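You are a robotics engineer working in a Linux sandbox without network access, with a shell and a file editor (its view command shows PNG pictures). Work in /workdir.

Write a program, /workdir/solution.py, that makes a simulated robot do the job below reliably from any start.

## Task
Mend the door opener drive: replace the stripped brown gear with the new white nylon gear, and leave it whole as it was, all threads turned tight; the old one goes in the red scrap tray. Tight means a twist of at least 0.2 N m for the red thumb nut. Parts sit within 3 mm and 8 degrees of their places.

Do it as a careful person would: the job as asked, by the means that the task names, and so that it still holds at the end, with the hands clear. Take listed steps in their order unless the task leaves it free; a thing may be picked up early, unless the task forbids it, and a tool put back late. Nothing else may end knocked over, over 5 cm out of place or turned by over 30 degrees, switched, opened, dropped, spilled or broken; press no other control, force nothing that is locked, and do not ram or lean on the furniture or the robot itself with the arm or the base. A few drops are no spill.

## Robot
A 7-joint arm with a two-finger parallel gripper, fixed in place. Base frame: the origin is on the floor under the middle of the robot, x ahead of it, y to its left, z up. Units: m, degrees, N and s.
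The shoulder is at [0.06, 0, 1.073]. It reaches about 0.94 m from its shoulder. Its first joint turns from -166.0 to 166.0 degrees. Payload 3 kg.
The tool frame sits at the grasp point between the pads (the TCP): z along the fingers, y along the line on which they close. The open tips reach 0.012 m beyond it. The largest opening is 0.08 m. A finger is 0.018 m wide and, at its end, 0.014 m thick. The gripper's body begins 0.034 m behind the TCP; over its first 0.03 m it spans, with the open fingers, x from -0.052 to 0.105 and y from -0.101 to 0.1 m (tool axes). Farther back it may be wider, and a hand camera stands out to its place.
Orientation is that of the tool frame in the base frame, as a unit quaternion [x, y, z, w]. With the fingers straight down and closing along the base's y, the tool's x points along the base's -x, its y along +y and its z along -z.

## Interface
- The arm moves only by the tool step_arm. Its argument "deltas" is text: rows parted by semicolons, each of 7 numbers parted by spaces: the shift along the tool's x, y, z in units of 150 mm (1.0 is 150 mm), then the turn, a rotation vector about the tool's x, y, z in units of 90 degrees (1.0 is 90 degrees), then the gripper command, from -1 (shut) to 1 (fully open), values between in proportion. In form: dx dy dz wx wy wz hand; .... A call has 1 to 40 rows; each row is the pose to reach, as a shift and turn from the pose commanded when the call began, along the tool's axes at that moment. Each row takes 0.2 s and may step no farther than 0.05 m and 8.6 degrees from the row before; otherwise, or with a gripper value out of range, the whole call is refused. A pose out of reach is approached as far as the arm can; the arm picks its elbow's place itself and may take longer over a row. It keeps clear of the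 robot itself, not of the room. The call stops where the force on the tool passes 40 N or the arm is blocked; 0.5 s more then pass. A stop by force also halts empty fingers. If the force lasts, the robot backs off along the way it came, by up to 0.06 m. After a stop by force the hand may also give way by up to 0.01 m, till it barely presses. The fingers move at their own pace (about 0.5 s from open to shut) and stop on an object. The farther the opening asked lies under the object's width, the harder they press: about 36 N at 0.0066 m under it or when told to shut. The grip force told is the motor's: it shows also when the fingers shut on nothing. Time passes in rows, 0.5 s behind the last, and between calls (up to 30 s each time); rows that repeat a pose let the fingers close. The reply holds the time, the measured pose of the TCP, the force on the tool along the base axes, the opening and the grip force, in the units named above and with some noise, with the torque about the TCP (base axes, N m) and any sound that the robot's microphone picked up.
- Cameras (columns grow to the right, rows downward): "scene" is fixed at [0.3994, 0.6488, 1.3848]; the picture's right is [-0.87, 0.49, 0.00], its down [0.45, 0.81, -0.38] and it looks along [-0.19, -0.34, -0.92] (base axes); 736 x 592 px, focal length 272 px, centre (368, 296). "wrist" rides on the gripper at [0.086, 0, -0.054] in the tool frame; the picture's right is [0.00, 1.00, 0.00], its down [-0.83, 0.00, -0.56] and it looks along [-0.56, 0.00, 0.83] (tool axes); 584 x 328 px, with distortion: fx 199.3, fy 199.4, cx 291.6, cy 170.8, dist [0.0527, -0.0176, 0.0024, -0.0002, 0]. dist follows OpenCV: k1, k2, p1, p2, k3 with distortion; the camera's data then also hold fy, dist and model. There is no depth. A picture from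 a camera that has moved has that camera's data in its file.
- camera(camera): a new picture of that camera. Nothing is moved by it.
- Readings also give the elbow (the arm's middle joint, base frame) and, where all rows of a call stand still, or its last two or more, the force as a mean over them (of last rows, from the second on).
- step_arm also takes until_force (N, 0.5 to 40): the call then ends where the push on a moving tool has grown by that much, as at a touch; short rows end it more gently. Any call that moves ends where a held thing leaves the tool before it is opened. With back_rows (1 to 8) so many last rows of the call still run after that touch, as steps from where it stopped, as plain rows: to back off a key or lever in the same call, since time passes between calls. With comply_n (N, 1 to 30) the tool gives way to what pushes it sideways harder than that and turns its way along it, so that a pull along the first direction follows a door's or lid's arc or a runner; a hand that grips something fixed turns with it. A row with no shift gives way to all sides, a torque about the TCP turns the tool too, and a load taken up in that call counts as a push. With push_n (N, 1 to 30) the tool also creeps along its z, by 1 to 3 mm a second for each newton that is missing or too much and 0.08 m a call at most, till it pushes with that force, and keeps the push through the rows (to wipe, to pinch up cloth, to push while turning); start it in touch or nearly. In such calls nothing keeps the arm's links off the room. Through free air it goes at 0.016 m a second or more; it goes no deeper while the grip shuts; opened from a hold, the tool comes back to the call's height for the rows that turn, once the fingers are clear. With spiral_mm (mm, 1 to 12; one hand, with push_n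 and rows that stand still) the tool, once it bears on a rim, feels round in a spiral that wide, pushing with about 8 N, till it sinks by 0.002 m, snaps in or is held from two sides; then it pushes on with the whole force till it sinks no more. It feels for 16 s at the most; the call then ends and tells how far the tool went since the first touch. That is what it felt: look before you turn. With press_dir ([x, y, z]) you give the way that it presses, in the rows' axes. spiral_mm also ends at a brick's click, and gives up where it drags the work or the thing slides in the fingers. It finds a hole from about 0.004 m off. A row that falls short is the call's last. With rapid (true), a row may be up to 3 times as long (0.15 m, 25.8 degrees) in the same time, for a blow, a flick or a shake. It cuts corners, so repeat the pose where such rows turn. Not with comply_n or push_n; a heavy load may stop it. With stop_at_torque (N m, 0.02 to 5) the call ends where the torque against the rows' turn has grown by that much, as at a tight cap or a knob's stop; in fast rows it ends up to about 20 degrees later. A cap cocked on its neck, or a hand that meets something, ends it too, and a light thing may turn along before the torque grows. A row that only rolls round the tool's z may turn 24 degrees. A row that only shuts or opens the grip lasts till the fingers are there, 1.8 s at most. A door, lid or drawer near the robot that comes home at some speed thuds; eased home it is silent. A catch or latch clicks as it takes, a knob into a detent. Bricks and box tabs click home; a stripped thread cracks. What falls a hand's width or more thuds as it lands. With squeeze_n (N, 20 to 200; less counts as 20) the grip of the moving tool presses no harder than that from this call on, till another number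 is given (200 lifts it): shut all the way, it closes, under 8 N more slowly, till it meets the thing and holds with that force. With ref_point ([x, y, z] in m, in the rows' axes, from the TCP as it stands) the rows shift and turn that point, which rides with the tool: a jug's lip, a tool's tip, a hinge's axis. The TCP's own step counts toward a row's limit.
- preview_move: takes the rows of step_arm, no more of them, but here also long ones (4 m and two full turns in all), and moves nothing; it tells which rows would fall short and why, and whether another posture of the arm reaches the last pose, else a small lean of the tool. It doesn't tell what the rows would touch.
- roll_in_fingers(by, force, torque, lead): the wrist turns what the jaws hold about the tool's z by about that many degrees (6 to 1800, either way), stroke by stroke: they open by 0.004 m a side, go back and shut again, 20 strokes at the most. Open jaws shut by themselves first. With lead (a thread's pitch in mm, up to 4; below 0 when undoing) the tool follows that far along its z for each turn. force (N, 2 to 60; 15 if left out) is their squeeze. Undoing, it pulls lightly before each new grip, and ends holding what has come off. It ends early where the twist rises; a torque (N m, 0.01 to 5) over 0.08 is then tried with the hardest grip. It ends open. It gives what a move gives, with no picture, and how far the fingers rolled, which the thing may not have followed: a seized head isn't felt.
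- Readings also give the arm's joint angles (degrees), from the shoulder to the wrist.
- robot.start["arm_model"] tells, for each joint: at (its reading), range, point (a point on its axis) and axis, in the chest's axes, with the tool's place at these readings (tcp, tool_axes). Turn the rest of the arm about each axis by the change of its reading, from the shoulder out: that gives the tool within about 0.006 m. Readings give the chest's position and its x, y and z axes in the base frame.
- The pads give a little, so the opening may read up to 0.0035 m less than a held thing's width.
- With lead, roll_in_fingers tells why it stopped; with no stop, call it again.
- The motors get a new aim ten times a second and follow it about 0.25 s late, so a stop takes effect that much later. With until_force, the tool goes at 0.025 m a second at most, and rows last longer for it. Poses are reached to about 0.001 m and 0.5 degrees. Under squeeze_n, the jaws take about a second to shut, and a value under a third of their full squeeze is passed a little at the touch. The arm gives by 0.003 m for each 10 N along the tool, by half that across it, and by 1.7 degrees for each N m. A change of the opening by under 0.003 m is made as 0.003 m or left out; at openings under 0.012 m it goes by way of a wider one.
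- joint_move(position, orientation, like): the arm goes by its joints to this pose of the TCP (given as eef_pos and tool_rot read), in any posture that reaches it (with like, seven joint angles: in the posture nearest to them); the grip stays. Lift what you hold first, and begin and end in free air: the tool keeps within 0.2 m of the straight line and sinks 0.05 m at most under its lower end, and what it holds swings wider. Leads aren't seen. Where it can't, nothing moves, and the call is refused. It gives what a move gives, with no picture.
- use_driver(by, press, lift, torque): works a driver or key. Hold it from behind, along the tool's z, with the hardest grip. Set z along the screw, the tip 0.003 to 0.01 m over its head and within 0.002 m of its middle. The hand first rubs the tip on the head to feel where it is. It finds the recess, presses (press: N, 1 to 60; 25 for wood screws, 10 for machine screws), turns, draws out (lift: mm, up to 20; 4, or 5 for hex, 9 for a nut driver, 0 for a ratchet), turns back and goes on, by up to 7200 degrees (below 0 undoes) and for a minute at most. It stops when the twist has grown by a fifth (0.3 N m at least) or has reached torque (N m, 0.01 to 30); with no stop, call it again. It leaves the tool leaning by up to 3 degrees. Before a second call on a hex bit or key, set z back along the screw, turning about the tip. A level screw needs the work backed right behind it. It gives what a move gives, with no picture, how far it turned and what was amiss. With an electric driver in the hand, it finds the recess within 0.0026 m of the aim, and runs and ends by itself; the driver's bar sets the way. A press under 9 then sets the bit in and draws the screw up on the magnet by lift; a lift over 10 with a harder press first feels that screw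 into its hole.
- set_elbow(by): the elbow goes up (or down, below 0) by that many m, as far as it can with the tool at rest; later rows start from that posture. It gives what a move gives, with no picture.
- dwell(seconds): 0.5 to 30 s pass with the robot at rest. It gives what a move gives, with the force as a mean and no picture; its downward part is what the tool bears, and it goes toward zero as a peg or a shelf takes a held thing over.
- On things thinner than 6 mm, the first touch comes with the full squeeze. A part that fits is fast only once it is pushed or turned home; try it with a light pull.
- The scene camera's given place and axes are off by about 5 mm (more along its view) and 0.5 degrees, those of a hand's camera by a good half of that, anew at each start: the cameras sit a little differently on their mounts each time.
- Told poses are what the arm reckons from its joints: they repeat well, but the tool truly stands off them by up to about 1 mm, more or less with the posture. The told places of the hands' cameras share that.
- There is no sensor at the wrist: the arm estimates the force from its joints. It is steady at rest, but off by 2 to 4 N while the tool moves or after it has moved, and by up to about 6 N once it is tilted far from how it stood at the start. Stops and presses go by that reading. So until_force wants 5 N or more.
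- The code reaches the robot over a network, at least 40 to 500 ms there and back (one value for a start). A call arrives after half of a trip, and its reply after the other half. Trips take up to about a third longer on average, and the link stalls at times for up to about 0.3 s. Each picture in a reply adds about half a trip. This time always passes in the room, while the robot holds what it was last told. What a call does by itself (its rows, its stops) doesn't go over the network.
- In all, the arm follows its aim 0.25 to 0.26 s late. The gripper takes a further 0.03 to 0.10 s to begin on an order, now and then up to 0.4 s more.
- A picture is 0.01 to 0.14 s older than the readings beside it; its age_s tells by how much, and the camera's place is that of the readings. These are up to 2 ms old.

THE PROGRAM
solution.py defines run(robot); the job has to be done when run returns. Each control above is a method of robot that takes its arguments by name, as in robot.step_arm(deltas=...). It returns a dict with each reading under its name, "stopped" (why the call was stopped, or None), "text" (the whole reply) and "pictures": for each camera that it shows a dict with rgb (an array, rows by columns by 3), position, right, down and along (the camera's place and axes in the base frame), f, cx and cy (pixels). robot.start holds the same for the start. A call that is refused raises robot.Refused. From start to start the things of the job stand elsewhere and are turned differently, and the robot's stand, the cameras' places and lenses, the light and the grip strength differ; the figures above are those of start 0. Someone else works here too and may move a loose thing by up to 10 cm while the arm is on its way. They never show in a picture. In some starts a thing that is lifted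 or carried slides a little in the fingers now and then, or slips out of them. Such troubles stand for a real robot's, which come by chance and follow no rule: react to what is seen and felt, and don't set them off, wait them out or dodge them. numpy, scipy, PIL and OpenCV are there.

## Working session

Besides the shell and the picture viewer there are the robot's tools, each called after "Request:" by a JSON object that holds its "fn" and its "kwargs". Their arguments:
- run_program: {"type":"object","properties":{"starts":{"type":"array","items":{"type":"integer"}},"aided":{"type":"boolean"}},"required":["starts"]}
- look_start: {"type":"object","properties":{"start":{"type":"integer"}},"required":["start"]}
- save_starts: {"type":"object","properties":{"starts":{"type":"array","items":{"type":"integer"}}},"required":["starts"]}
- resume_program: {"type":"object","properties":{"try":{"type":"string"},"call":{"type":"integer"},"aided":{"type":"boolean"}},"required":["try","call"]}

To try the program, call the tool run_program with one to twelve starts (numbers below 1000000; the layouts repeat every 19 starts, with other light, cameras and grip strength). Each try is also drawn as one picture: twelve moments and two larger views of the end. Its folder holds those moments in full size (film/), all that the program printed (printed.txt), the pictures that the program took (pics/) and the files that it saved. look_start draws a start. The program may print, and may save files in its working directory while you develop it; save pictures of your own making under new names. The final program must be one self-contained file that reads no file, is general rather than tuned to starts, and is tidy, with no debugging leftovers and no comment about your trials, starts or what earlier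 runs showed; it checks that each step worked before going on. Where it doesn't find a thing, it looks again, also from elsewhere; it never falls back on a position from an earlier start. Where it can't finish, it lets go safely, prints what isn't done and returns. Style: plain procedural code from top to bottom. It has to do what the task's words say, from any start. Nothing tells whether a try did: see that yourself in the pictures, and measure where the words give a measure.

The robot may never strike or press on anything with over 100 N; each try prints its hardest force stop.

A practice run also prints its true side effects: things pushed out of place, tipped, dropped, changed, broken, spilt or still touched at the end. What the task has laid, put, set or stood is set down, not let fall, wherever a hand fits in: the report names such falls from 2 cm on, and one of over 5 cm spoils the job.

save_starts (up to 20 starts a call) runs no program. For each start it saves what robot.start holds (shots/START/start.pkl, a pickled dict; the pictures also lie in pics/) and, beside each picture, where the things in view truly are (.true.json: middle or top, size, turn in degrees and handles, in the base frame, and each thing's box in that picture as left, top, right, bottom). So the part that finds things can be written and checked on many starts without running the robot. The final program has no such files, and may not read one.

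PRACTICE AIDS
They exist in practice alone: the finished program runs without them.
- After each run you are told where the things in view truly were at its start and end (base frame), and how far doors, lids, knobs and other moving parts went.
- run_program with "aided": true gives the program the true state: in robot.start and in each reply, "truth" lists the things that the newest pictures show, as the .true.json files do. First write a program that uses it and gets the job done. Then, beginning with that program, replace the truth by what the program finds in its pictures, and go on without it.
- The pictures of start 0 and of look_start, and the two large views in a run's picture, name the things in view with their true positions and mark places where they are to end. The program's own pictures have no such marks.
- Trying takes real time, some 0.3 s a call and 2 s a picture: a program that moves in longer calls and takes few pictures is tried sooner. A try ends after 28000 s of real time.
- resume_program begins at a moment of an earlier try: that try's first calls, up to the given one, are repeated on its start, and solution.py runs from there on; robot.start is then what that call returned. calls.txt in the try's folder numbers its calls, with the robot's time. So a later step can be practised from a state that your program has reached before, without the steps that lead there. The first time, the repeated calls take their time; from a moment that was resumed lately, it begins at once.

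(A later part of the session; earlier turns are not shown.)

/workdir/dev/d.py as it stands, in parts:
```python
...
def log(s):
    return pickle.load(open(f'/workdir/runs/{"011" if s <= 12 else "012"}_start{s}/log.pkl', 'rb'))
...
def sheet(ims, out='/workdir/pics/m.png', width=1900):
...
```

```bash
cd /workdir; ls; ls dev; cat dev/p1_shapes.py
```

```text
dev
pics
runs
shots
solution.py
start0
bundle.py
cal.pkl
cal2.pkl
collect.py
crop.py
d.py
dims.py
fing.py
lib0.py
mont.py
one.py
p1_shapes.py
p2_vision.py
p9_debug.py
parts.py
parts2.py
sol.py
t1.py
v.py
"""Replaces the stripped gear of the door opener drive.

Every thing has a small model of solids and edges. The edges are fitted to the hand camera's
pictures to find and check the things, and the solids keep the hand clear of them.
"""
import cv2
import numpy as np
from scipy.spatial.transform import Rotation

MM = 0.001
SHOULDER = np.array([0.06, 0.0, 1.073])
BENCH_HEIGHT = 0.74     # for the first search; then it is measured under the drive
CAMERA_IN_TOOL = np.array([[0, -0.82709, -0.56207, 0.0867], [1, 0, 0, -0.00035],
                           [0, -0.56207, 0.82709, -0.0537], [0, 0, 0, 1]])
THREAD_PITCH = 1.25     # mm
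NUT_TORQUE = 0.32       # N m

arm = {}        # the latest readings, the opening asked for, and the camera's true mounting
things = {}     # name: (holder, pose in the holder's frame); holders are bench, drive and hand
bench = {}      # its height, the overview picture, and the places kept free for parts


# Poses

def frame(x, y, z, yaw=0.0):
    return motion([x, y, z, 0, 0, yaw])


def motion(six):
    """The pose for a shift and a rotation vector in degrees."""
    pose = np.eye(4)
    pose[:3, :3] = Rotation.from_rotvec(six[3:], degrees=True).as_matrix()
    pose[:3, 3] = six[:3]
    return pose


def difference(a, b):
    """The shift and rotation vector that lead from pose a to pose b, in a's axes."""
    step = np.linalg.inv(a) @ b
    return np.r_[step[:3, 3], Rotation.from_matrix(step[:3, :3]).as_rotvec(degrees=True)]


def apply(pose, points):
    return np.asarray(points, float) @ pose[:3, :3].T + pose[:3, 3]


def yaw_of(pose):
    return np.degrees(np.arctan2(pose[1, 0], pose[0, 0]))


def wrap(angle, period=360.0):
    return (angle + period / 2) % period - period / 2


def azimuth(point):
    return np.degrees(np.arctan2(point[1] - SHOULDER[1], point[0] - SHOULDER[0]))


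def raised(pose, height):
    return frame(0, 0, height) @ pose


def tool_pose(point, yaw, lean=0.0):
    """Fingers down and the camera's side toward yaw; a lean tips the fingers that way."""
    return frame(*point, yaw) @ motion([0, 0, 0, 0, -lean, 0]) @ np.diag([1.0, -1, -1, 1])


def grid(radius, step):
    ticks = np.arange(-int(radius / step), int(radius / step) + 1) * step
    return np.array([[x, y, 0] for x in ticks for y in ticks])


# Models, in mm. An edge is a row of points, each with its direction.

def line(start, end, spacing=3.0):
    start, end = np.array(start, float), np.array(end, float)
    length = np.linalg.norm(end - start)
    count = int(np.ceil(length / spacing))
    return [[*(start + (end - start) * (i + 0.5) / count) * MM, *(end - start) / length]
            for i in range(count)]


def loop(corners, z, spacing=3.0):
    return [row for a, b in zip(corners, corners[1:] + corners[:1])
            for row in line([*a, z], [*b, z], spacing)]


def circle(diameter, z, x=0.0):
    turns = np.linspace(0, 2 * np.pi, max(16, int(1.5 * diameter)), endpoint=False)
    return [[(x + diameter / 2 * np.cos(a)) * MM, diameter / 2 * np.sin(a) * MM, z * MM,
             -np.sin(a), np.cos(a), 0] for a in turns]


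def rectangle(length, width, z, corner=0.0, spacing=3.0):
    corners = [[sx * (length / 2 - corner) + corner * np.cos(a),
                sy * (width / 2 - corner) + corner * np.sin(a)]
               for k, (sx, sy) in enumerate([(1, 1), (-1, 1), (-1, -1), (1, -1)])
               for a in np.radians(90 * k + np.linspace(0, 90, 7 if corner else 1))]
    return loop(corners, z, spacing)


def teeth(count, root, tip, z, phase=0.0, foot=2.15, head=1.0):
    corners = [[radius * np.cos(a) - side * np.sin(a), radius * np.sin(a) + side * np.cos(a)]
               for a in np.radians(phase + np.arange(count) * 360 / count)
               for radius, side in ((root, -foot), (tip, -head), (tip, head), (root, foot))]
    return loop(corners, z, 4.0)


def box(length, width, low, high, x=0.0, corner=0.0):
    return np.array([x, length / 2, width / 2, corner, low, high]) * MM


def drum(diameter, low, high, x=0.0):
    return box(diameter, diameter, low, high, x, diameter / 2)


def model(colour, pitch, solids, edges, **handling):
    """pitch is the turn after which the thing looks the same, 0 if it is round."""
    return dict(colour=colour, pitch=pitch, solids=np.array(solids), edges=np.array(edges),
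                **handling)


def gear_model(colour):
    return model(colour, 36, [drum(54, 0, 12), drum(29, 12, 28.3)],
                 teeth(20, 22.2, 27.6, 12, 9) + teeth(10, 9.5, 14.8, 28.3) + circle(8.2, 28.3),
                 seat=(-12, 72), grip=28, width=27.5, jaws=44, turn=-36, free=54)


def nut_model(x):
    return model('red', 0, [drum(27.5, 0, 18)], circle(27.5, 18) + circle(8.4, 18),
                 seat=(x, 124), grip=15, width=27, jaws=42, turn=-90, free=20)


# Handling: seat (along the drive, up), grip height, width when held, jaws' opening beside the
# part, the tool's turn against the drive, and the lift that frees the part from its pins.
MODELS = {
    'drive': model(
        'blue', 360,
        [box(212, 84, 0, 68.6), box(252, 120, 0, 5.9), drum(16, 68, 112, 89),
         drum(16, 68, 112, -89), drum(8, 112, 137, 89), drum(8, 112, 137, -89),
         drum(8, 68, 120, -12), drum(8, 68, 115, 26), drum(16, 68, 86.8, 26)],
        rectangle(211.6, 83.9, 68.6) + circle(8, 120, -12) + circle(8, 115, 26)
        + circle(8, 137, 88.7) + circle(8, 137, -88.7) + circle(16, 86.8, 26)
        + [row for row in rectangle(251.6, 119.6, 5.9) if abs(row[0]) > 0.108]),
    'pinion': model(
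        'grey', 36, [drum(29, 0, 13)], teeth(10, 9.7, 14.9, 13) + circle(8, 15), seat=(-50, 72)),
    'brown gear': gear_model('brown'),
    'white gear': gear_model('grey'),
    'collar': model(
        'brass', 0, [drum(18, 0, 10.7)], circle(18, 10.7) + circle(8.8, 10.7) + circle(18, 0.5),
        seat=(-12, 100.3), grip=13.5, width=17, jaws=34, turn=-36, free=26),
    'output gear': model(
        'grey', 18,
        [drum(54, 0, 12.3), drum(23.4, 12, 23), drum(17.7, 23, 42), drum(12, 42, 53)],
        teeth(20, 21.9, 27.2, 12.3, 9) + circle(23.4, 23) + circle(17.7, 42) + circle(12.1, 53),
        seat=(26, 87), grip=39, width=17.3, jaws=36, turn=0, free=35),
    'bridge': model(
        'grey', 360, [box(208, 36, 0, 12.3, corner=12)],
        rectangle(207.9, 36.1, 12.3, 12) + circle(8.5, 12.3, -12) + circle(18.5, 12.3, 26)
        + circle(9, 12.3, 89) + circle(9, 12.3, -89),
        seat=(0, 112), grip=13.3, width=36, jaws=52, turn=0, free=35),
    'motor-side nut': nut_model(-89),
    'output-side nut': nut_model(89),
    'sprocket': model(
        'grey', 360 / 11, [drum(43, 0, 3.7), drum(24, 3, 18)],
        teeth(11, 14.8, 21.8, 3.7, 0, 3.0, 1.4) + circle(24, 18) + circle(12.1, 18),
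        seat=(26, 130), grip=18.5, width=23.5, jaws=40, turn=-90, free=22),
    'tray': model(
        'red', 180, [box(128, 98, 0, 29, corner=6)],
        rectangle(128.4, 97.7, 29, 6.5) + rectangle(128.4, 98.4, 1, 6.5)),
    'leaflet': model(
        'grey', 360, [box(420, 324, -3, 0)], rectangle(420, 324, 0, spacing=8.0),
        stance=motion([0, 0, 0.133, 55, 0, 0])),
}
NUTS = ('motor-side nut', 'output-side nut')
GEARS = ('brown gear', 'white gear')


def pad_edges(opening):
    """The edges of the two finger pads, in the tool's frame."""
    rows = []
    for side in (1, -1):
        y = side * opening / MM / 2
        rows += line([7.4, y + side * 10.1, -3], [7.4, y + side * 10.1, 9], 1.5)
        rows += line([5.4, y + side * 8.45, -4.85], [-7, y + side * 8.45, -4.85], 1.5)
        rows += line([7.4, y + side * 1.5, 10.95], [7.4, y + side * 9, 10.95], 1.5)
        rows += line([-9, y + side * 1.5, -4.85], [-9, y + side * 7.5, -4.85], 1.5)
    return np.array(rows)


def finger_sections(opening, side):
    """The corners of three cross sections of a finger, from its tip up, in the tool's frame."""
    sections = ((12, 8.5, 0, 14), (-5, 9, 0, 15), (-34, 11, 8, 36))
    return np.array([[[sx * x, side * (opening / MM / 2 + y), z] for sx in (1, -1) for y in ys]
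                     for z, x, *ys in sections]) * MM


def hand_points(opening):
    """Points on the fingers, the hand's body, its camera and the wrist, in the tool's frame."""
    points = []
    for side in (1, -1):
        tip, pad, root = finger_sections(opening, side)
        for section in [tip, (tip + pad) / 2, *np.linspace(pad, root, 5)]:
            points += [*section, *(section + section[[1, 3, 0, 2]]) / 2]
    for z, step in ((-0.034, 0.01), (-0.08, 0.02)):
        points += [[x, y, z] for x in np.arange(-0.052, 0.0381, step)
                   for y in np.arange(-0.1, 0.101, step)]
        points += [[x, y, z] for x in np.arange(0.045, 0.1051, step)
                   for y in np.arange(-0.04, 0.041, step)]
    points += [[0.06 * np.cos(a), 0.06 * np.sin(a), z]
               for a in np.arange(12) * np.pi / 6 for z in (-0.12, -0.16, -0.2)]
    return np.array(points)


def body_points(name):
    """Points round the bottom and the top of a thing's solids, in its own frame."""
    return np.array([[row[0] + x, *row[1:3]] for x, a, b, corner, *ends in MODELS[name]['solids']
                     for z in ends
                     for row in rectangle(2 * a / MM + 0.1, 2 * b / MM + 0.1, z / MM, corner / MM,
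                                          10.0)])


def distance(name, pose, points):
    """The signed distance from each point to a thing."""
    local = apply(np.linalg.inv(pose), points)[..., None]
    x, a, b, corner, low, high = MODELS[name]['solids'].T
    dx, dy = np.abs(local[..., 0, :] - x) - a + corner, np.abs(local[..., 1, :]) - b + corner
    side = np.hypot(np.maximum(dx, 0), np.maximum(dy, 0)) + np.minimum(np.maximum(dx, dy), 0)
    side -= corner
    dz = np.maximum(low - local[..., 2, :], local[..., 2, :] - high)
    outside = np.hypot(np.maximum(side, 0), np.maximum(dz, 0))
    return (outside + np.minimum(np.maximum(side, dz), 0)).min(-1)


# Where things are

def holder_pose(holder):
    if holder == 'drive':
        return things['drive'][1]
    return arm['pose'] if holder == 'hand' else np.eye(4)


def pose_of(name):
    holder, pose = things[name]
    return holder_pose(holder) @ pose


def record(name, holder, pose):
    things[name] = (holder, np.linalg.inv(holder_pose(holder)) @ pose)


def held_by(holder):
    return [name for name in things if things[name][0] == holder]


def seat_pose(name, turn=0.0):
    along, height = MODELS[name]['seat']
    return pose_of('drive') @ frame(along * MM, 0, height * MM, turn)


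def front_yaw():
    """The direction square to the drive that points to the robot's side."""
    drive = pose_of('drive')
    inward = azimuth(drive[:3, 3]) + 180
    return inward + wrap(yaw_of(drive) - 90 - inward, 180)
```

```bash
cd /workdir; cat dev/p2_vision.py; cat dev/p9_debug.py; cat dev/t1.py; cat dev/d.py; cat dev/lib0.py
```

```text
# Seeing

def make_view(picture):
    axes = np.column_stack([picture['right'], picture['down'], picture['along']])
    camera = frame(*picture['position'])
    camera[:3, :3] = Rotation.from_matrix(axes).as_matrix()
    view = dict(picture, camera=camera, tool=camera @ np.linalg.inv(CAMERA_IN_TOOL))
    view['soft'] = cv2.GaussianBlur(np.sqrt(np.float32(picture['rgb']) + 10), (0, 0), 0.7)

    # Edge strength with its direction as a doubled angle, so that dark and bright sides count alike
    gx, gy = (cv2.Sobel(view['soft'], cv2.CV_32F, *order) / 8 for order in ((1, 0), (0, 1)))
    xx, yy, xy = (gx * gx).sum(2), (gy * gy).sum(2), (gx * gy).sum(2)
    field = np.dstack([xx - yy, 2 * xy]) / (xx + yy + 0.06)[..., None]
    view['field'] = cv2.GaussianBlur(field, (0, 0), 0.8)

    free = np.ones(field.shape[:2], np.float32)
    for side in (1, -1):
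        sections = project(view, apply(view['tool'], finger_sections(arm['opening'], side)))
        for pair in (sections[:2], sections[1:]):
            cv2.fillConvexPoly(free, cv2.convexHull(np.int32(pair.reshape(-1, 2).round())), 0)
    view['free'] = cv2.erode(free, np.ones((7, 7)), borderValue=0)
    return view


def project(view, points, mount=None):
    camera = view['camera'] @ (arm['mount'] if mount is None else mount)
    local = apply(np.linalg.inv(camera), points)
    depth = np.maximum(local[..., 2], 1e-3)
    x, y = local[..., 0] / depth, local[..., 1] / depth
    k1, k2, p1, p2, k3 = view['dist']
    r2 = np.minimum(x * x + y * y, 3.5)
    gain = 1 + r2 * (k1 + r2 * (k2 + r2 * k3))
    column = view['f'] * (x * gain + 2 * p1 * x * y + p2 * (r2 + 2 * x * x)) + view['cx']
    row = view['fy'] * (y * gain + 2 * p2 * x * y + p1 * (r2 + 2 * y * y)) + view['cy']
    return np.stack([column, row], -1)


def sample(image, pixels):
    places = np.float32(pixels).reshape(-1, pixels.shape[-2], 2)
    values = cv2.remap(image, places, None, cv2.INTER_LINEAR)
    return values.reshape(pixels.shape[:-1] + image.shape[2:])


def placed(pose, edges):
    return np.hstack([apply(pose, edges[:, :3]), edges[:, 3:] @ pose[:3, :3].T])


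def edge_pixels(view, edges, shifts=0.0):
    """The pixels of edge points, and the unit normals there."""
    pixels = project(view, edges[:, :3] + shifts)
    along = project(view, edges[:, :3] + shifts + 1e-4 * edges[:, 3:]) - pixels
    along /= np.linalg.norm(along, axis=-1, keepdims=True) + 1e-12
    return pixels, np.stack([along[..., 1], -along[..., 0]], -1)


def support(view, edges, shifts=0.0):
    """How well the picture shows these edges: about 0 for not at all, and 1 at best."""
    pixels, normals = edge_pixels(view, edges, shifts)
    field, nx, ny = sample(view['field'], pixels), normals[..., 0], normals[..., 1]
    return (field[..., 0] * (nx * nx - ny * ny) + field[..., 1] * 2 * nx * ny).mean(-1)


def edge_offsets(view, pixels, normals, reach):
    """How many pixels along each normal the picture's edge lies, and a weight for each."""
    steps = np.arange(-reach - 1, reach + 1.01, 0.5)
    profile = sample(view['soft'], pixels[:, None] + normals[:, None] * steps[:, None])
    slope = np.linalg.norm(profile[:, 2:] - profile[:, :-2], axis=2)
    left, middle, right = slope[:, :-2], slope[:, 1:-1], slope[:, 2:]
    peaks = np.where((middle >= left) & (middle > right), middle, 0)
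    nearness = np.exp(-0.5 * (steps[2:-2] / reach) ** 2)
    best = np.arange(len(pixels)), (np.sqrt(peaks) * nearness).argmax(1)
    bend = np.maximum(2 * middle[best] - left[best] - right[best], 1e-6)
    offsets = steps[2:-2][best[1]] + np.clip(0.25 * (right[best] - left[best]) / bend, -0.5, 0.5)
    return offsets, np.minimum(peaks[best] / 0.8, 1) / np.sqrt(1 + (4 * offsets / reach) ** 2)


def visible_edges(view, name, pose):
    """The edges of a thing at this pose that nothing hides, in its own frame."""
    scene = {other: pose_of(other) for other in things if things[other][0] != 'hand'}
    scene.update({other: view['tool'] @ things[other][1] for other in held_by('hand')})
    scene[name] = pose
    edges = MODELS[name]['edges']
    if name == 'drive':
        for other in held_by('drive'):
            scene[other] = pose @ things[other][1]
            if other == 'bridge' or other in NUTS:
                edges = np.vstack([edges, placed(things[other][1], MODELS[other]['edges'])])
    points = apply(pose, edges[:, :3])
    seen = sample(view['free'], project(view, points)) > 0.99
    rays = (view['camera'] @ arm['mount'])[:3, 3] - points
    lengths = np.linalg.norm(rays, axis=1, keepdims=True)
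    steps = np.minimum(np.r_[0.002:0.02:0.002, 0.02:0.25:0.004] / lengths, 1)
    paths = points[:, None] + rays[:, None] * steps[..., None]
    for other, other_pose in scene.items():
        seen[seen] = distance(other, other_pose, paths[seen]).min(1) > 0.0001
    return edges[seen]


def refine(view, edges, pose, freedom, calibrate=False):
    """Fits a pose to the picture's edges; to calibrate, also the camera's mounting."""
    mount, pads = arm['mount'], placed(view['tool'], pad_edges(arm['opening']))[:99 * calibrate]
    spread = np.r_[freedom, np.array([0.003] * 3 + [0.35] * 3) * calibrate] + 1e-9
    change = np.zeros(12)
    for reach in (3, 2, 2, 1.5, 1.5, 1.5):
        current = np.vstack([placed(pose @ motion(change[:6]), edges), pads])
        pixels, normals = edge_pixels(view, current)
        offsets, weights = edge_offsets(view, pixels, normals, reach)
        columns = []
        for trial in change + 1e-3 * np.diag(spread):
            points = np.vstack([apply(pose @ motion(trial[:6]), edges[:, :3]), pads[:, :3]])
            moved = project(view, points, mount @ motion(trial[6:])) - pixels
            columns.append(1e3 * (moved * normals).sum(1) * weights)
        slopes = np.array(columns)
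        change += spread * np.linalg.solve(slopes @ slopes.T + np.eye(12),
                                           slopes @ (offsets * weights) - change / spread)
        arm['mount'] = mount @ motion(change[6:]) if calibrate else mount
    return pose @ motion(change[:6])


def track(view, name, guess, radius=0.006, turn=None, rise=0.0007, tilt=0.0):
    """The pose of a thing within radius and turn of a guess, and the picture's support for it."""
    edges = visible_edges(view, name, guess)
    if len(edges) < 12:
        return guess, 0.0
    pitch = MODELS[name]['pitch']
    turn = (pitch / 2 if pitch < 90 else 3.0) if turn is None else turn
    step = max(np.linalg.norm(guess[:3, 3] - view['camera'][:3, 3]) / view['f'], radius / 14)
    size = np.linalg.norm(edges[:, :2], axis=1).max()
    yaws = np.linspace(-turn, turn, 2 * int(np.ceil(np.radians(turn) * size / step)) + 1)
    shifts, few = grid(radius, step), edges[::1 + len(edges) // 120]
    centre = frame(*guess[:3, 3])
    poses = [centre @ frame(0, 0, 0, yaw) @ np.linalg.inv(centre) @ guess for yaw in yaws]
    scores = np.array([support(view, placed(pose, few), shifts[:, None]) for pose in poses])
    which, where = np.unravel_index(scores.argmax(), scores.shape)
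    pose = frame(*shifts[where]) @ poses[which]
    edges = visible_edges(view, name, pose)
    if len(edges) < 12:
        return guess, 0.0
    pose = refine(view, edges, pose, [0.003, 0.003, rise, tilt, tilt, 3.0 * (pitch > 0)])
    return pose, support(view, placed(pose, edges))


def colour_map(view, colour):
    """How much each pixel has of a colour, from 0 to 1, judged against the bench's wood."""
    logs = np.log(cv2.GaussianBlur(np.float32(view['rgb']), (0, 0), 0.8) + 8)
    red, blue = logs[..., 0] - logs[..., 1], logs[..., 2] - logs[..., 1]
    wood = (red - blue > 0.35) & (red < 0.5)
    if wood.any():
        red, blue = red - np.median(red[wood]), blue - np.median(blue[wood])
    relief = cv2.GaussianBlur(np.linalg.norm(view['field'], axis=2), (0, 0), 2)
    amount = {'red': red - 0.4, 'grey': blue - red - 0.36, 'blue': blue - red - 0.7,
              'brass': -blue - 0.2, 'brown': np.minimum(relief - 0.35, 0.3 - blue + red),
              'wood': np.minimum(0.4 - red, 0.4 - blue + red)}[colour]
    return np.clip(0.5 + 4 * amount, 0, 1) * view['free']


def hunt(view, name, centre, radius):
    """Looks for a thing standing on the bench, by colour and then by edges. None if not there."""
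    shape = MODELS[name]
    _, a, b, corner, _, top = shape['solids'][0] / MM
    step = max(min(b / 3, 10) * MM, radius / 80)
    rim = min(b / 2.5, 12)
    inner, outer = (np.array(rectangle(2 * (a + d), 2 * (b + d), top, 0.9 * (b + d) * (corner == b),
                                       max(a, 24) / 4))[:, :3] for d in (-rim, 1.5 * rim))
    yaw_step = np.degrees(step / (a * MM))
    yaws = np.arange(0, 360 if 'stance' in shape else 180, yaw_step) if a > b else [0.0]
    tint = colour_map(view, shape['colour'])
    shifts = grid(radius, step) + [centre[0], centre[1], bench['height']]
    shifts = shifts[sample(tint, project(view, shifts + [0, 0, top * MM])[None])[0]
                    >= 0.2 * (a == b)]
    for other in things:
        if other != name and things[other][0] != 'hand':
            shifts = shifts[distance(other, pose_of(other), shifts + [0, 0, 0.005]) > 0.005]
    if not len(shifts):
        return None
    poses = [frame(0, 0, 0, yaw) @ shape.get('stance', np.eye(4)) for yaw in yaws]
    scores = np.array([sample(tint, project(view, apply(pose, inner) + shifts[:, None])).mean(1)
                       - sample(tint, project(view, apply(pose, outer) + shifts[:, None])).mean(1)
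                       for pose in poses])
    found = []
    while len(found) < 5 and scores.max() > 0.2:
        which, where = np.unravel_index(scores.argmax(), scores.shape)
        guess = frame(*shifts[where]) @ poses[which]
        pose, score = track(view, name, guess, 1.5 * step, yaw_step if a > b else None)
        found.append((score, scores.max(), pose))
        scores[:, np.linalg.norm(shifts - shifts[where], axis=1) < 1.5 * b * MM] = 0
    debug('hunt', name, [(round(float(s), 2), round(float(t), 2), np.round(p[:2, 3], 3)) for s, t, p in found])  #D
    found = [entry for entry in found if entry[0] > 0.25]
    return max(found, key=lambda entry: entry[0] + entry[1])[2] if found else None


def align_camera(view):
    """Corrects the camera's place on its mount from where it sees the finger pads."""
    pads, axes = placed(view['tool'], pad_edges(arm['opening'])), view['camera'][:3, :3]
    shifts = np.vstack([grid(0.01, 0.0005) + [0, 0, z] for z in np.arange(-0.01, 0.011, 0.002)])
    arm['mount'] = frame(*shifts[support(view, pads, -(shifts @ axes.T)[:, None]).argmax()])
    refine(view, np.empty((0, 6)), np.eye(4), np.zeros(6), calibrate=True)
    return support(view, pads)


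def debug(*words):  #D
    print('  [%.0f]' % arm.get('t', 0), *words)  #D
import sys,time; sys.path.insert(0,'/workdir/dev')
from d import *; import sol as S
from sol import *
np.set_printoptions(precision=2,suppress=True,linewidth=200)
def err(P,T): return np.r_[(P[:2,3]-T['centre'][:2])*1000, wrap(yaw_of(P)-T['yaw'])] if P is not None else None
S.debug=lambda *a:None
for s in map(int,sys.argv[1:]):
    L=log(s); things.clear(); bench['height']=0.74; arm.update(opening=0.08,mount=np.eye(4),pose=np.eye(4))
    T={t['name']:t for l in L for t in l['truth']}
    t0=time.time(); q=align_camera(make_view(L[0]['pic'])); out=[s,round(q,2)]
    for k in (0,1):
        things.clear(); v=make_view(L[k]['pic'])
        P=hunt(v,'drive',v['tool'][:3,3],0.5); out+=['| drive',err(P,T['door opener drive'])]
        record('drive','bench',frame(*T['door opener drive']['centre'][:2],.74,T['door opener drive']['yaw']))
        for n in ('bridge',*NUTS): record(n,'drive',seat_pose(n))
        c=pose_of('drive')[:3,3]
        for n,tn in (('leaflet','leaflet'),('tray','red scrap tray'),('white gear','white nylon gear')):
            P=hunt(v,n,c,0.45); out+=[n[:5],err(P,T[tn])]
            if P is not None: record(n,'bench',P)
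    print(*out,round(time.time()-t0,1))
import json, pickle, cv2, numpy as np, sys
sys.path.insert(0, '/workdir/dev'); sys.path.insert(0, '/workdir')
from scipy.spatial.transform import Rotation
al = np.array([-0.56, 0, 0.83]); al /= np.linalg.norm(al)
def load(path):
    j = json.load(open(path + '.json'))
    j['rgb'] = cv2.cvtColor(cv2.imread(path + '.png'), cv2.COLOR_BGR2RGB)
    return j
def toolpose(st):
    T = np.eye(4); T[:3, :3] = Rotation.from_quat(st['tool_rot']).as_matrix(); T[:3, 3] = st['eef_pos']; return T
def log(s):
    return pickle.load(open(f'/workdir/runs/{"011" if s <= 12 else "012"}_start{s}/log.pkl', 'rb'))
def draw(view, px, scale=3, box=None, col=(0, 255, 0), gamma=1.0, extra=()):
    im = (255 * (view['rgb'][..., ::-1] / 255.) ** gamma).astype(np.uint8)
    if box is None:
        lo = np.maximum(px.min(0) - 12, 0).astype(int); hi = np.minimum(px.max(0) + 12, [584, 328]).astype(int); box = (*lo, *hi)
    x0, y0, x1, y1 = box
    im = cv2.resize(im[y0:y1, x0:x1], None, fx=scale, fy=scale, interpolation=cv2.INTER_CUBIC)
    for pp, c in [(px, col)] + list(extra):
        for p in pp:
            q = ((p - [x0, y0] + 0.5) * scale - 0.5) * 16
            cv2.circle(im, (int(q[0]), int(q[1])), 20, c, -1, cv2.LINE_AA, 4)
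    return im
def sheet(ims, out='/workdir/pics/m.png', width=1900):
    rows, cur = [], []
    for i in ims:
        if cur and sum(c.shape[1] for c in cur) + i.shape[1] > width: rows.append(cur); cur = []
        cur.append(i)
    rows.append(cur); R = []
    for r in rows:
        h = max(i.shape[0] for i in r)
        R.append(np.hstack([cv2.copyMakeBorder(i, 0, h - i.shape[0], 0, 2, 0) for i in r]))
    w = max(r.shape[1] for r in R)
    cv2.imwrite(out, np.vstack([cv2.copyMakeBorder(r, 0, 2, 0, w - r.shape[1], 0) for r in R]))
import numpy as np, cv2, pickle
from scipy.spatial.transform import Rotation as Rot

S = {}
def note(r):
    if 'eef_pos' in r:
        S['r'] = r
        S['p'] = np.array(r['eef_pos'], float)
        S['R'] = Rot.from_quat(r['tool_rot']).as_matrix()
    return r

def down(yaw):
    # tool x points along yaw (deg)
    a = np.radians(yaw)
    x = np.array([np.cos(a), np.sin(a), 0]); z = np.array([0, 0, -1.0])
    return np.column_stack([x, np.cross(z, x), z])

def move(robot, p, R=None, hand=None, step=0.04, turn=8.0, hold=0, **kw):
    if hand is not None: S['hand'] = hand
    p = np.array(p, float)
    R = S['R'] if R is None else R
    while True:
        d = S['R'].T @ (p - S['p'])
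        w = Rot.from_matrix(S['R'].T @ R).as_rotvec(degrees=True)
        n = max(1, int(np.ceil(max(np.linalg.norm(d) / step, np.linalg.norm(w) / turn))))
        m = min(n, 40 - hold)
        fr = [(i + 1) / n for i in range(m)] + [m / n] * hold
        rows = '; '.join(' '.join('%.5f' % v for v in [*(d * f / 0.15), *(w * f / 90), S['hand']]) for f in fr)
        r = note(robot.step_arm(deltas=rows, **kw))
        if r['stopped'] or m == n:
            return r

def cam_pose(eye, target):
    # tool pose that puts wrist camera at eye looking at target
    eye = np.array(eye, float)
    a = np.array(target) - eye; a /= np.linalg.norm(a)
    right = np.cross(a, [0, 0, 1.0]); right /= np.linalg.norm(right)
    dn = np.cross(a, right)
    C = np.column_stack([right, dn, a])
    al = np.array([-0.56, 0, 0.83]); al /= np.linalg.norm(al)
    rt = np.array([0, 1.0, 0]); Ct = np.column_stack([rt, np.cross(al, rt), al])
    R = C @ Ct.T
    return eye - R @ np.array([0.086, 0, -0.054]), R

def thing(r, name):
    return [t for t in r['truth'] if t['name'] == name] if isinstance(r['truth'], list) else r['truth']

Z = np.array([0, 0, 1.])
def show(tag, r):
    print(tag, 't', r.get('t'), 'p', r.get('eef_pos'), 'F', r.get('ft_force'), 'T', r.get('torque'), 'open', r.get('opening'), 'g', r.get('grasp_force'), 'stop', r['stopped'])
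    extra = [l for l in r['text'].split('\n') if l.split(':')[0] not in ('t', 'eef_pos', 'tool_rot', 'ft_force', 'torque', 'opening', 'grasp_force', 'joint angles', 'elbow', 'chest position', 'chest axes', "joints allow a turn about the tool's z of")]
    if extra: print('    ', extra)
def hand(w): return float(np.clip(w / 0.04 - 1, -1, 1))
def grip(robot, h, **kw):
    S['hand'] = h
    return note(robot.step_arm(deltas='0 0 0 0 0 0 %.4f' % h, **kw))
def pic(robot, tag, names=()):
    r = robot.camera(camera='wrist')
    print('PIC', tag, [(t['name'], t.get('centre'), t.get('size'), t.get('yaw'), t.get('tilt'), t.get('foot_top_z')) for t in r.get('truth', []) if any(n in t['name'] for n in names)])
    return r
def frame(c, yaw):
    u = np.array([np.cos(np.radians(yaw)), np.sin(np.radians(yaw)), 0]); v = np.array([-u[1], u[0], 0])
    return lambda a, b, z: np.array([c[0], c[1], 0]) + a * u + b * v + z * Z
def turn_to(robot, p, yaw, **kw):
    # yaw change chosen by joint 7's range
    p = np.array(p, float)
    def psi(y, q): return (y - np.degrees(np.arctan2(q[1], q[0] - 0.06)) - 180 + 135) % 360 - 135
    y0 = np.degrees(np.arctan2(S['R'][1, 0], S['R'][0, 0]))
    p0 = S['p']
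    az = lambda q: np.degrees(np.arctan2(q[1], q[0] - 0.06))
    d = psi(yaw, p) - psi(y0, p0) + az(p) - az(p0)
    if abs(d) > 150:
        move(robot, (p0 + p) / 2, down(y0 + d / 2), **kw)
    return move(robot, p, down(yaw), **kw)
def lean(yaw, deg):
    a = np.radians(yaw)
    return Rot.from_rotvec(np.radians(deg) * np.array([np.sin(a), -np.cos(a), 0])).as_matrix() @ down(yaw)
def tr(robot, name):
    return [t for t in robot.camera(camera='wrist')['truth'] if name in t['name']]
```

```bash
cd /workdir; cat > dev/show.py <<'E'
import sys; sys.path.insert(0,'/workdir/dev')
from d import *
ims=[]
for a in sys.argv[1:]:
    s,k=a.split(':'); L=log(int(s))
    ims.append(L[int(k)]['pic']['rgb'][...,::-1].copy())
sheet(ims,width=1800)
E
python3 dev/show.py 1:0 1:1 1:2 2:0 2:1 2:2 3:0 3:1 3:2 4:0 4:1 4:3; python3 - <<'E'
import sys; sys.path.insert(0,'/workdir/dev')
from d import *
L=log(1); print(L[0].keys()); 
for t in L[0]['truth']: print(t)
E
```

```text
dict_keys(['tag', 'pic', 'truth', 'state'])
{'name': 'white nylon gear', 'centre': [0.787, 0.256, 0.754], 'size': [0.054, 0.054, 0.028], 'yaw': -5.0, 'tilt': 0, 'foot_top_z': [0.74, 0.768]}
{'name': 'output gear', 'centre': [0.599, 0.374, 0.854], 'size': [0.054, 0.054, 0.054], 'yaw': -44.0, 'tilt': 0, 'foot_top_z': [0.827, 0.881]}
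{'name': 'gear bridge', 'centre': [0.58, 0.392, 0.858], 'size': [0.208, 0.036, 0.012], 'yaw': -44.0, 'tilt': 0, 'foot_top_z': [0.852, 0.864]}
{'name': 'red thumb nut', 'centre': [0.515, 0.453, 0.873], 'size': [0.028, 0.028, 0.018], 'yaw': -44.0, 'tilt': 0, 'foot_top_z': [0.864, 0.882]}
{'name': 'red thumb nut', 'centre': [0.644, 0.33, 0.873], 'size': [0.028, 0.028, 0.018], 'yaw': -44.0, 'tilt': 0, 'foot_top_z': [0.864, 0.882]}
{'name': 'drive sprocket', 'centre': [0.599, 0.374, 0.879], 'size': [0.043, 0.043, 0.018], 'yaw': -44.0, 'tilt': 0, 'foot_top_z': [0.87, 0.888]}
{'name': 'stripped brown gear', 'centre': [0.571, 0.4, 0.826], 'size': [0.054, 0.054, 0.028], 'yaw': -44.0, 'tilt': 0, 'foot_top_z': [0.812, 0.84]}
{'name': 'scrap tray', 'top': [0.444, 0.55, 0.744], 'size': [0.124, 0.094], 'yaw': -45.0}
{'name': 'motor pinion', 'centre': [0.544, 0.426, 0.819], 'moves': 'turns', 'axis': [0.0, 0.0, 1.0], 'pivot': [0.544, 0.426, 0.81], 'now': 0.0, 'shut_open': [0.0, 360.0]}
{'name': 'door opener drive', 'centre': [0.58, 0.392, 0.809], 'size': [0.252, 0.12, 0.138], 'yaw': -44.0, 'tilt': 0, 'foot_top_z': [0.74, 0.878]}
{'name': 'red scrap tray', 'centre': [0.444, 0.55, 0.755], 'size': [0.13, 0.1, 0.03], 'yaw': -45.0, 'tilt': 0, 'foot_top_z': [0.74, 0.77]}
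```

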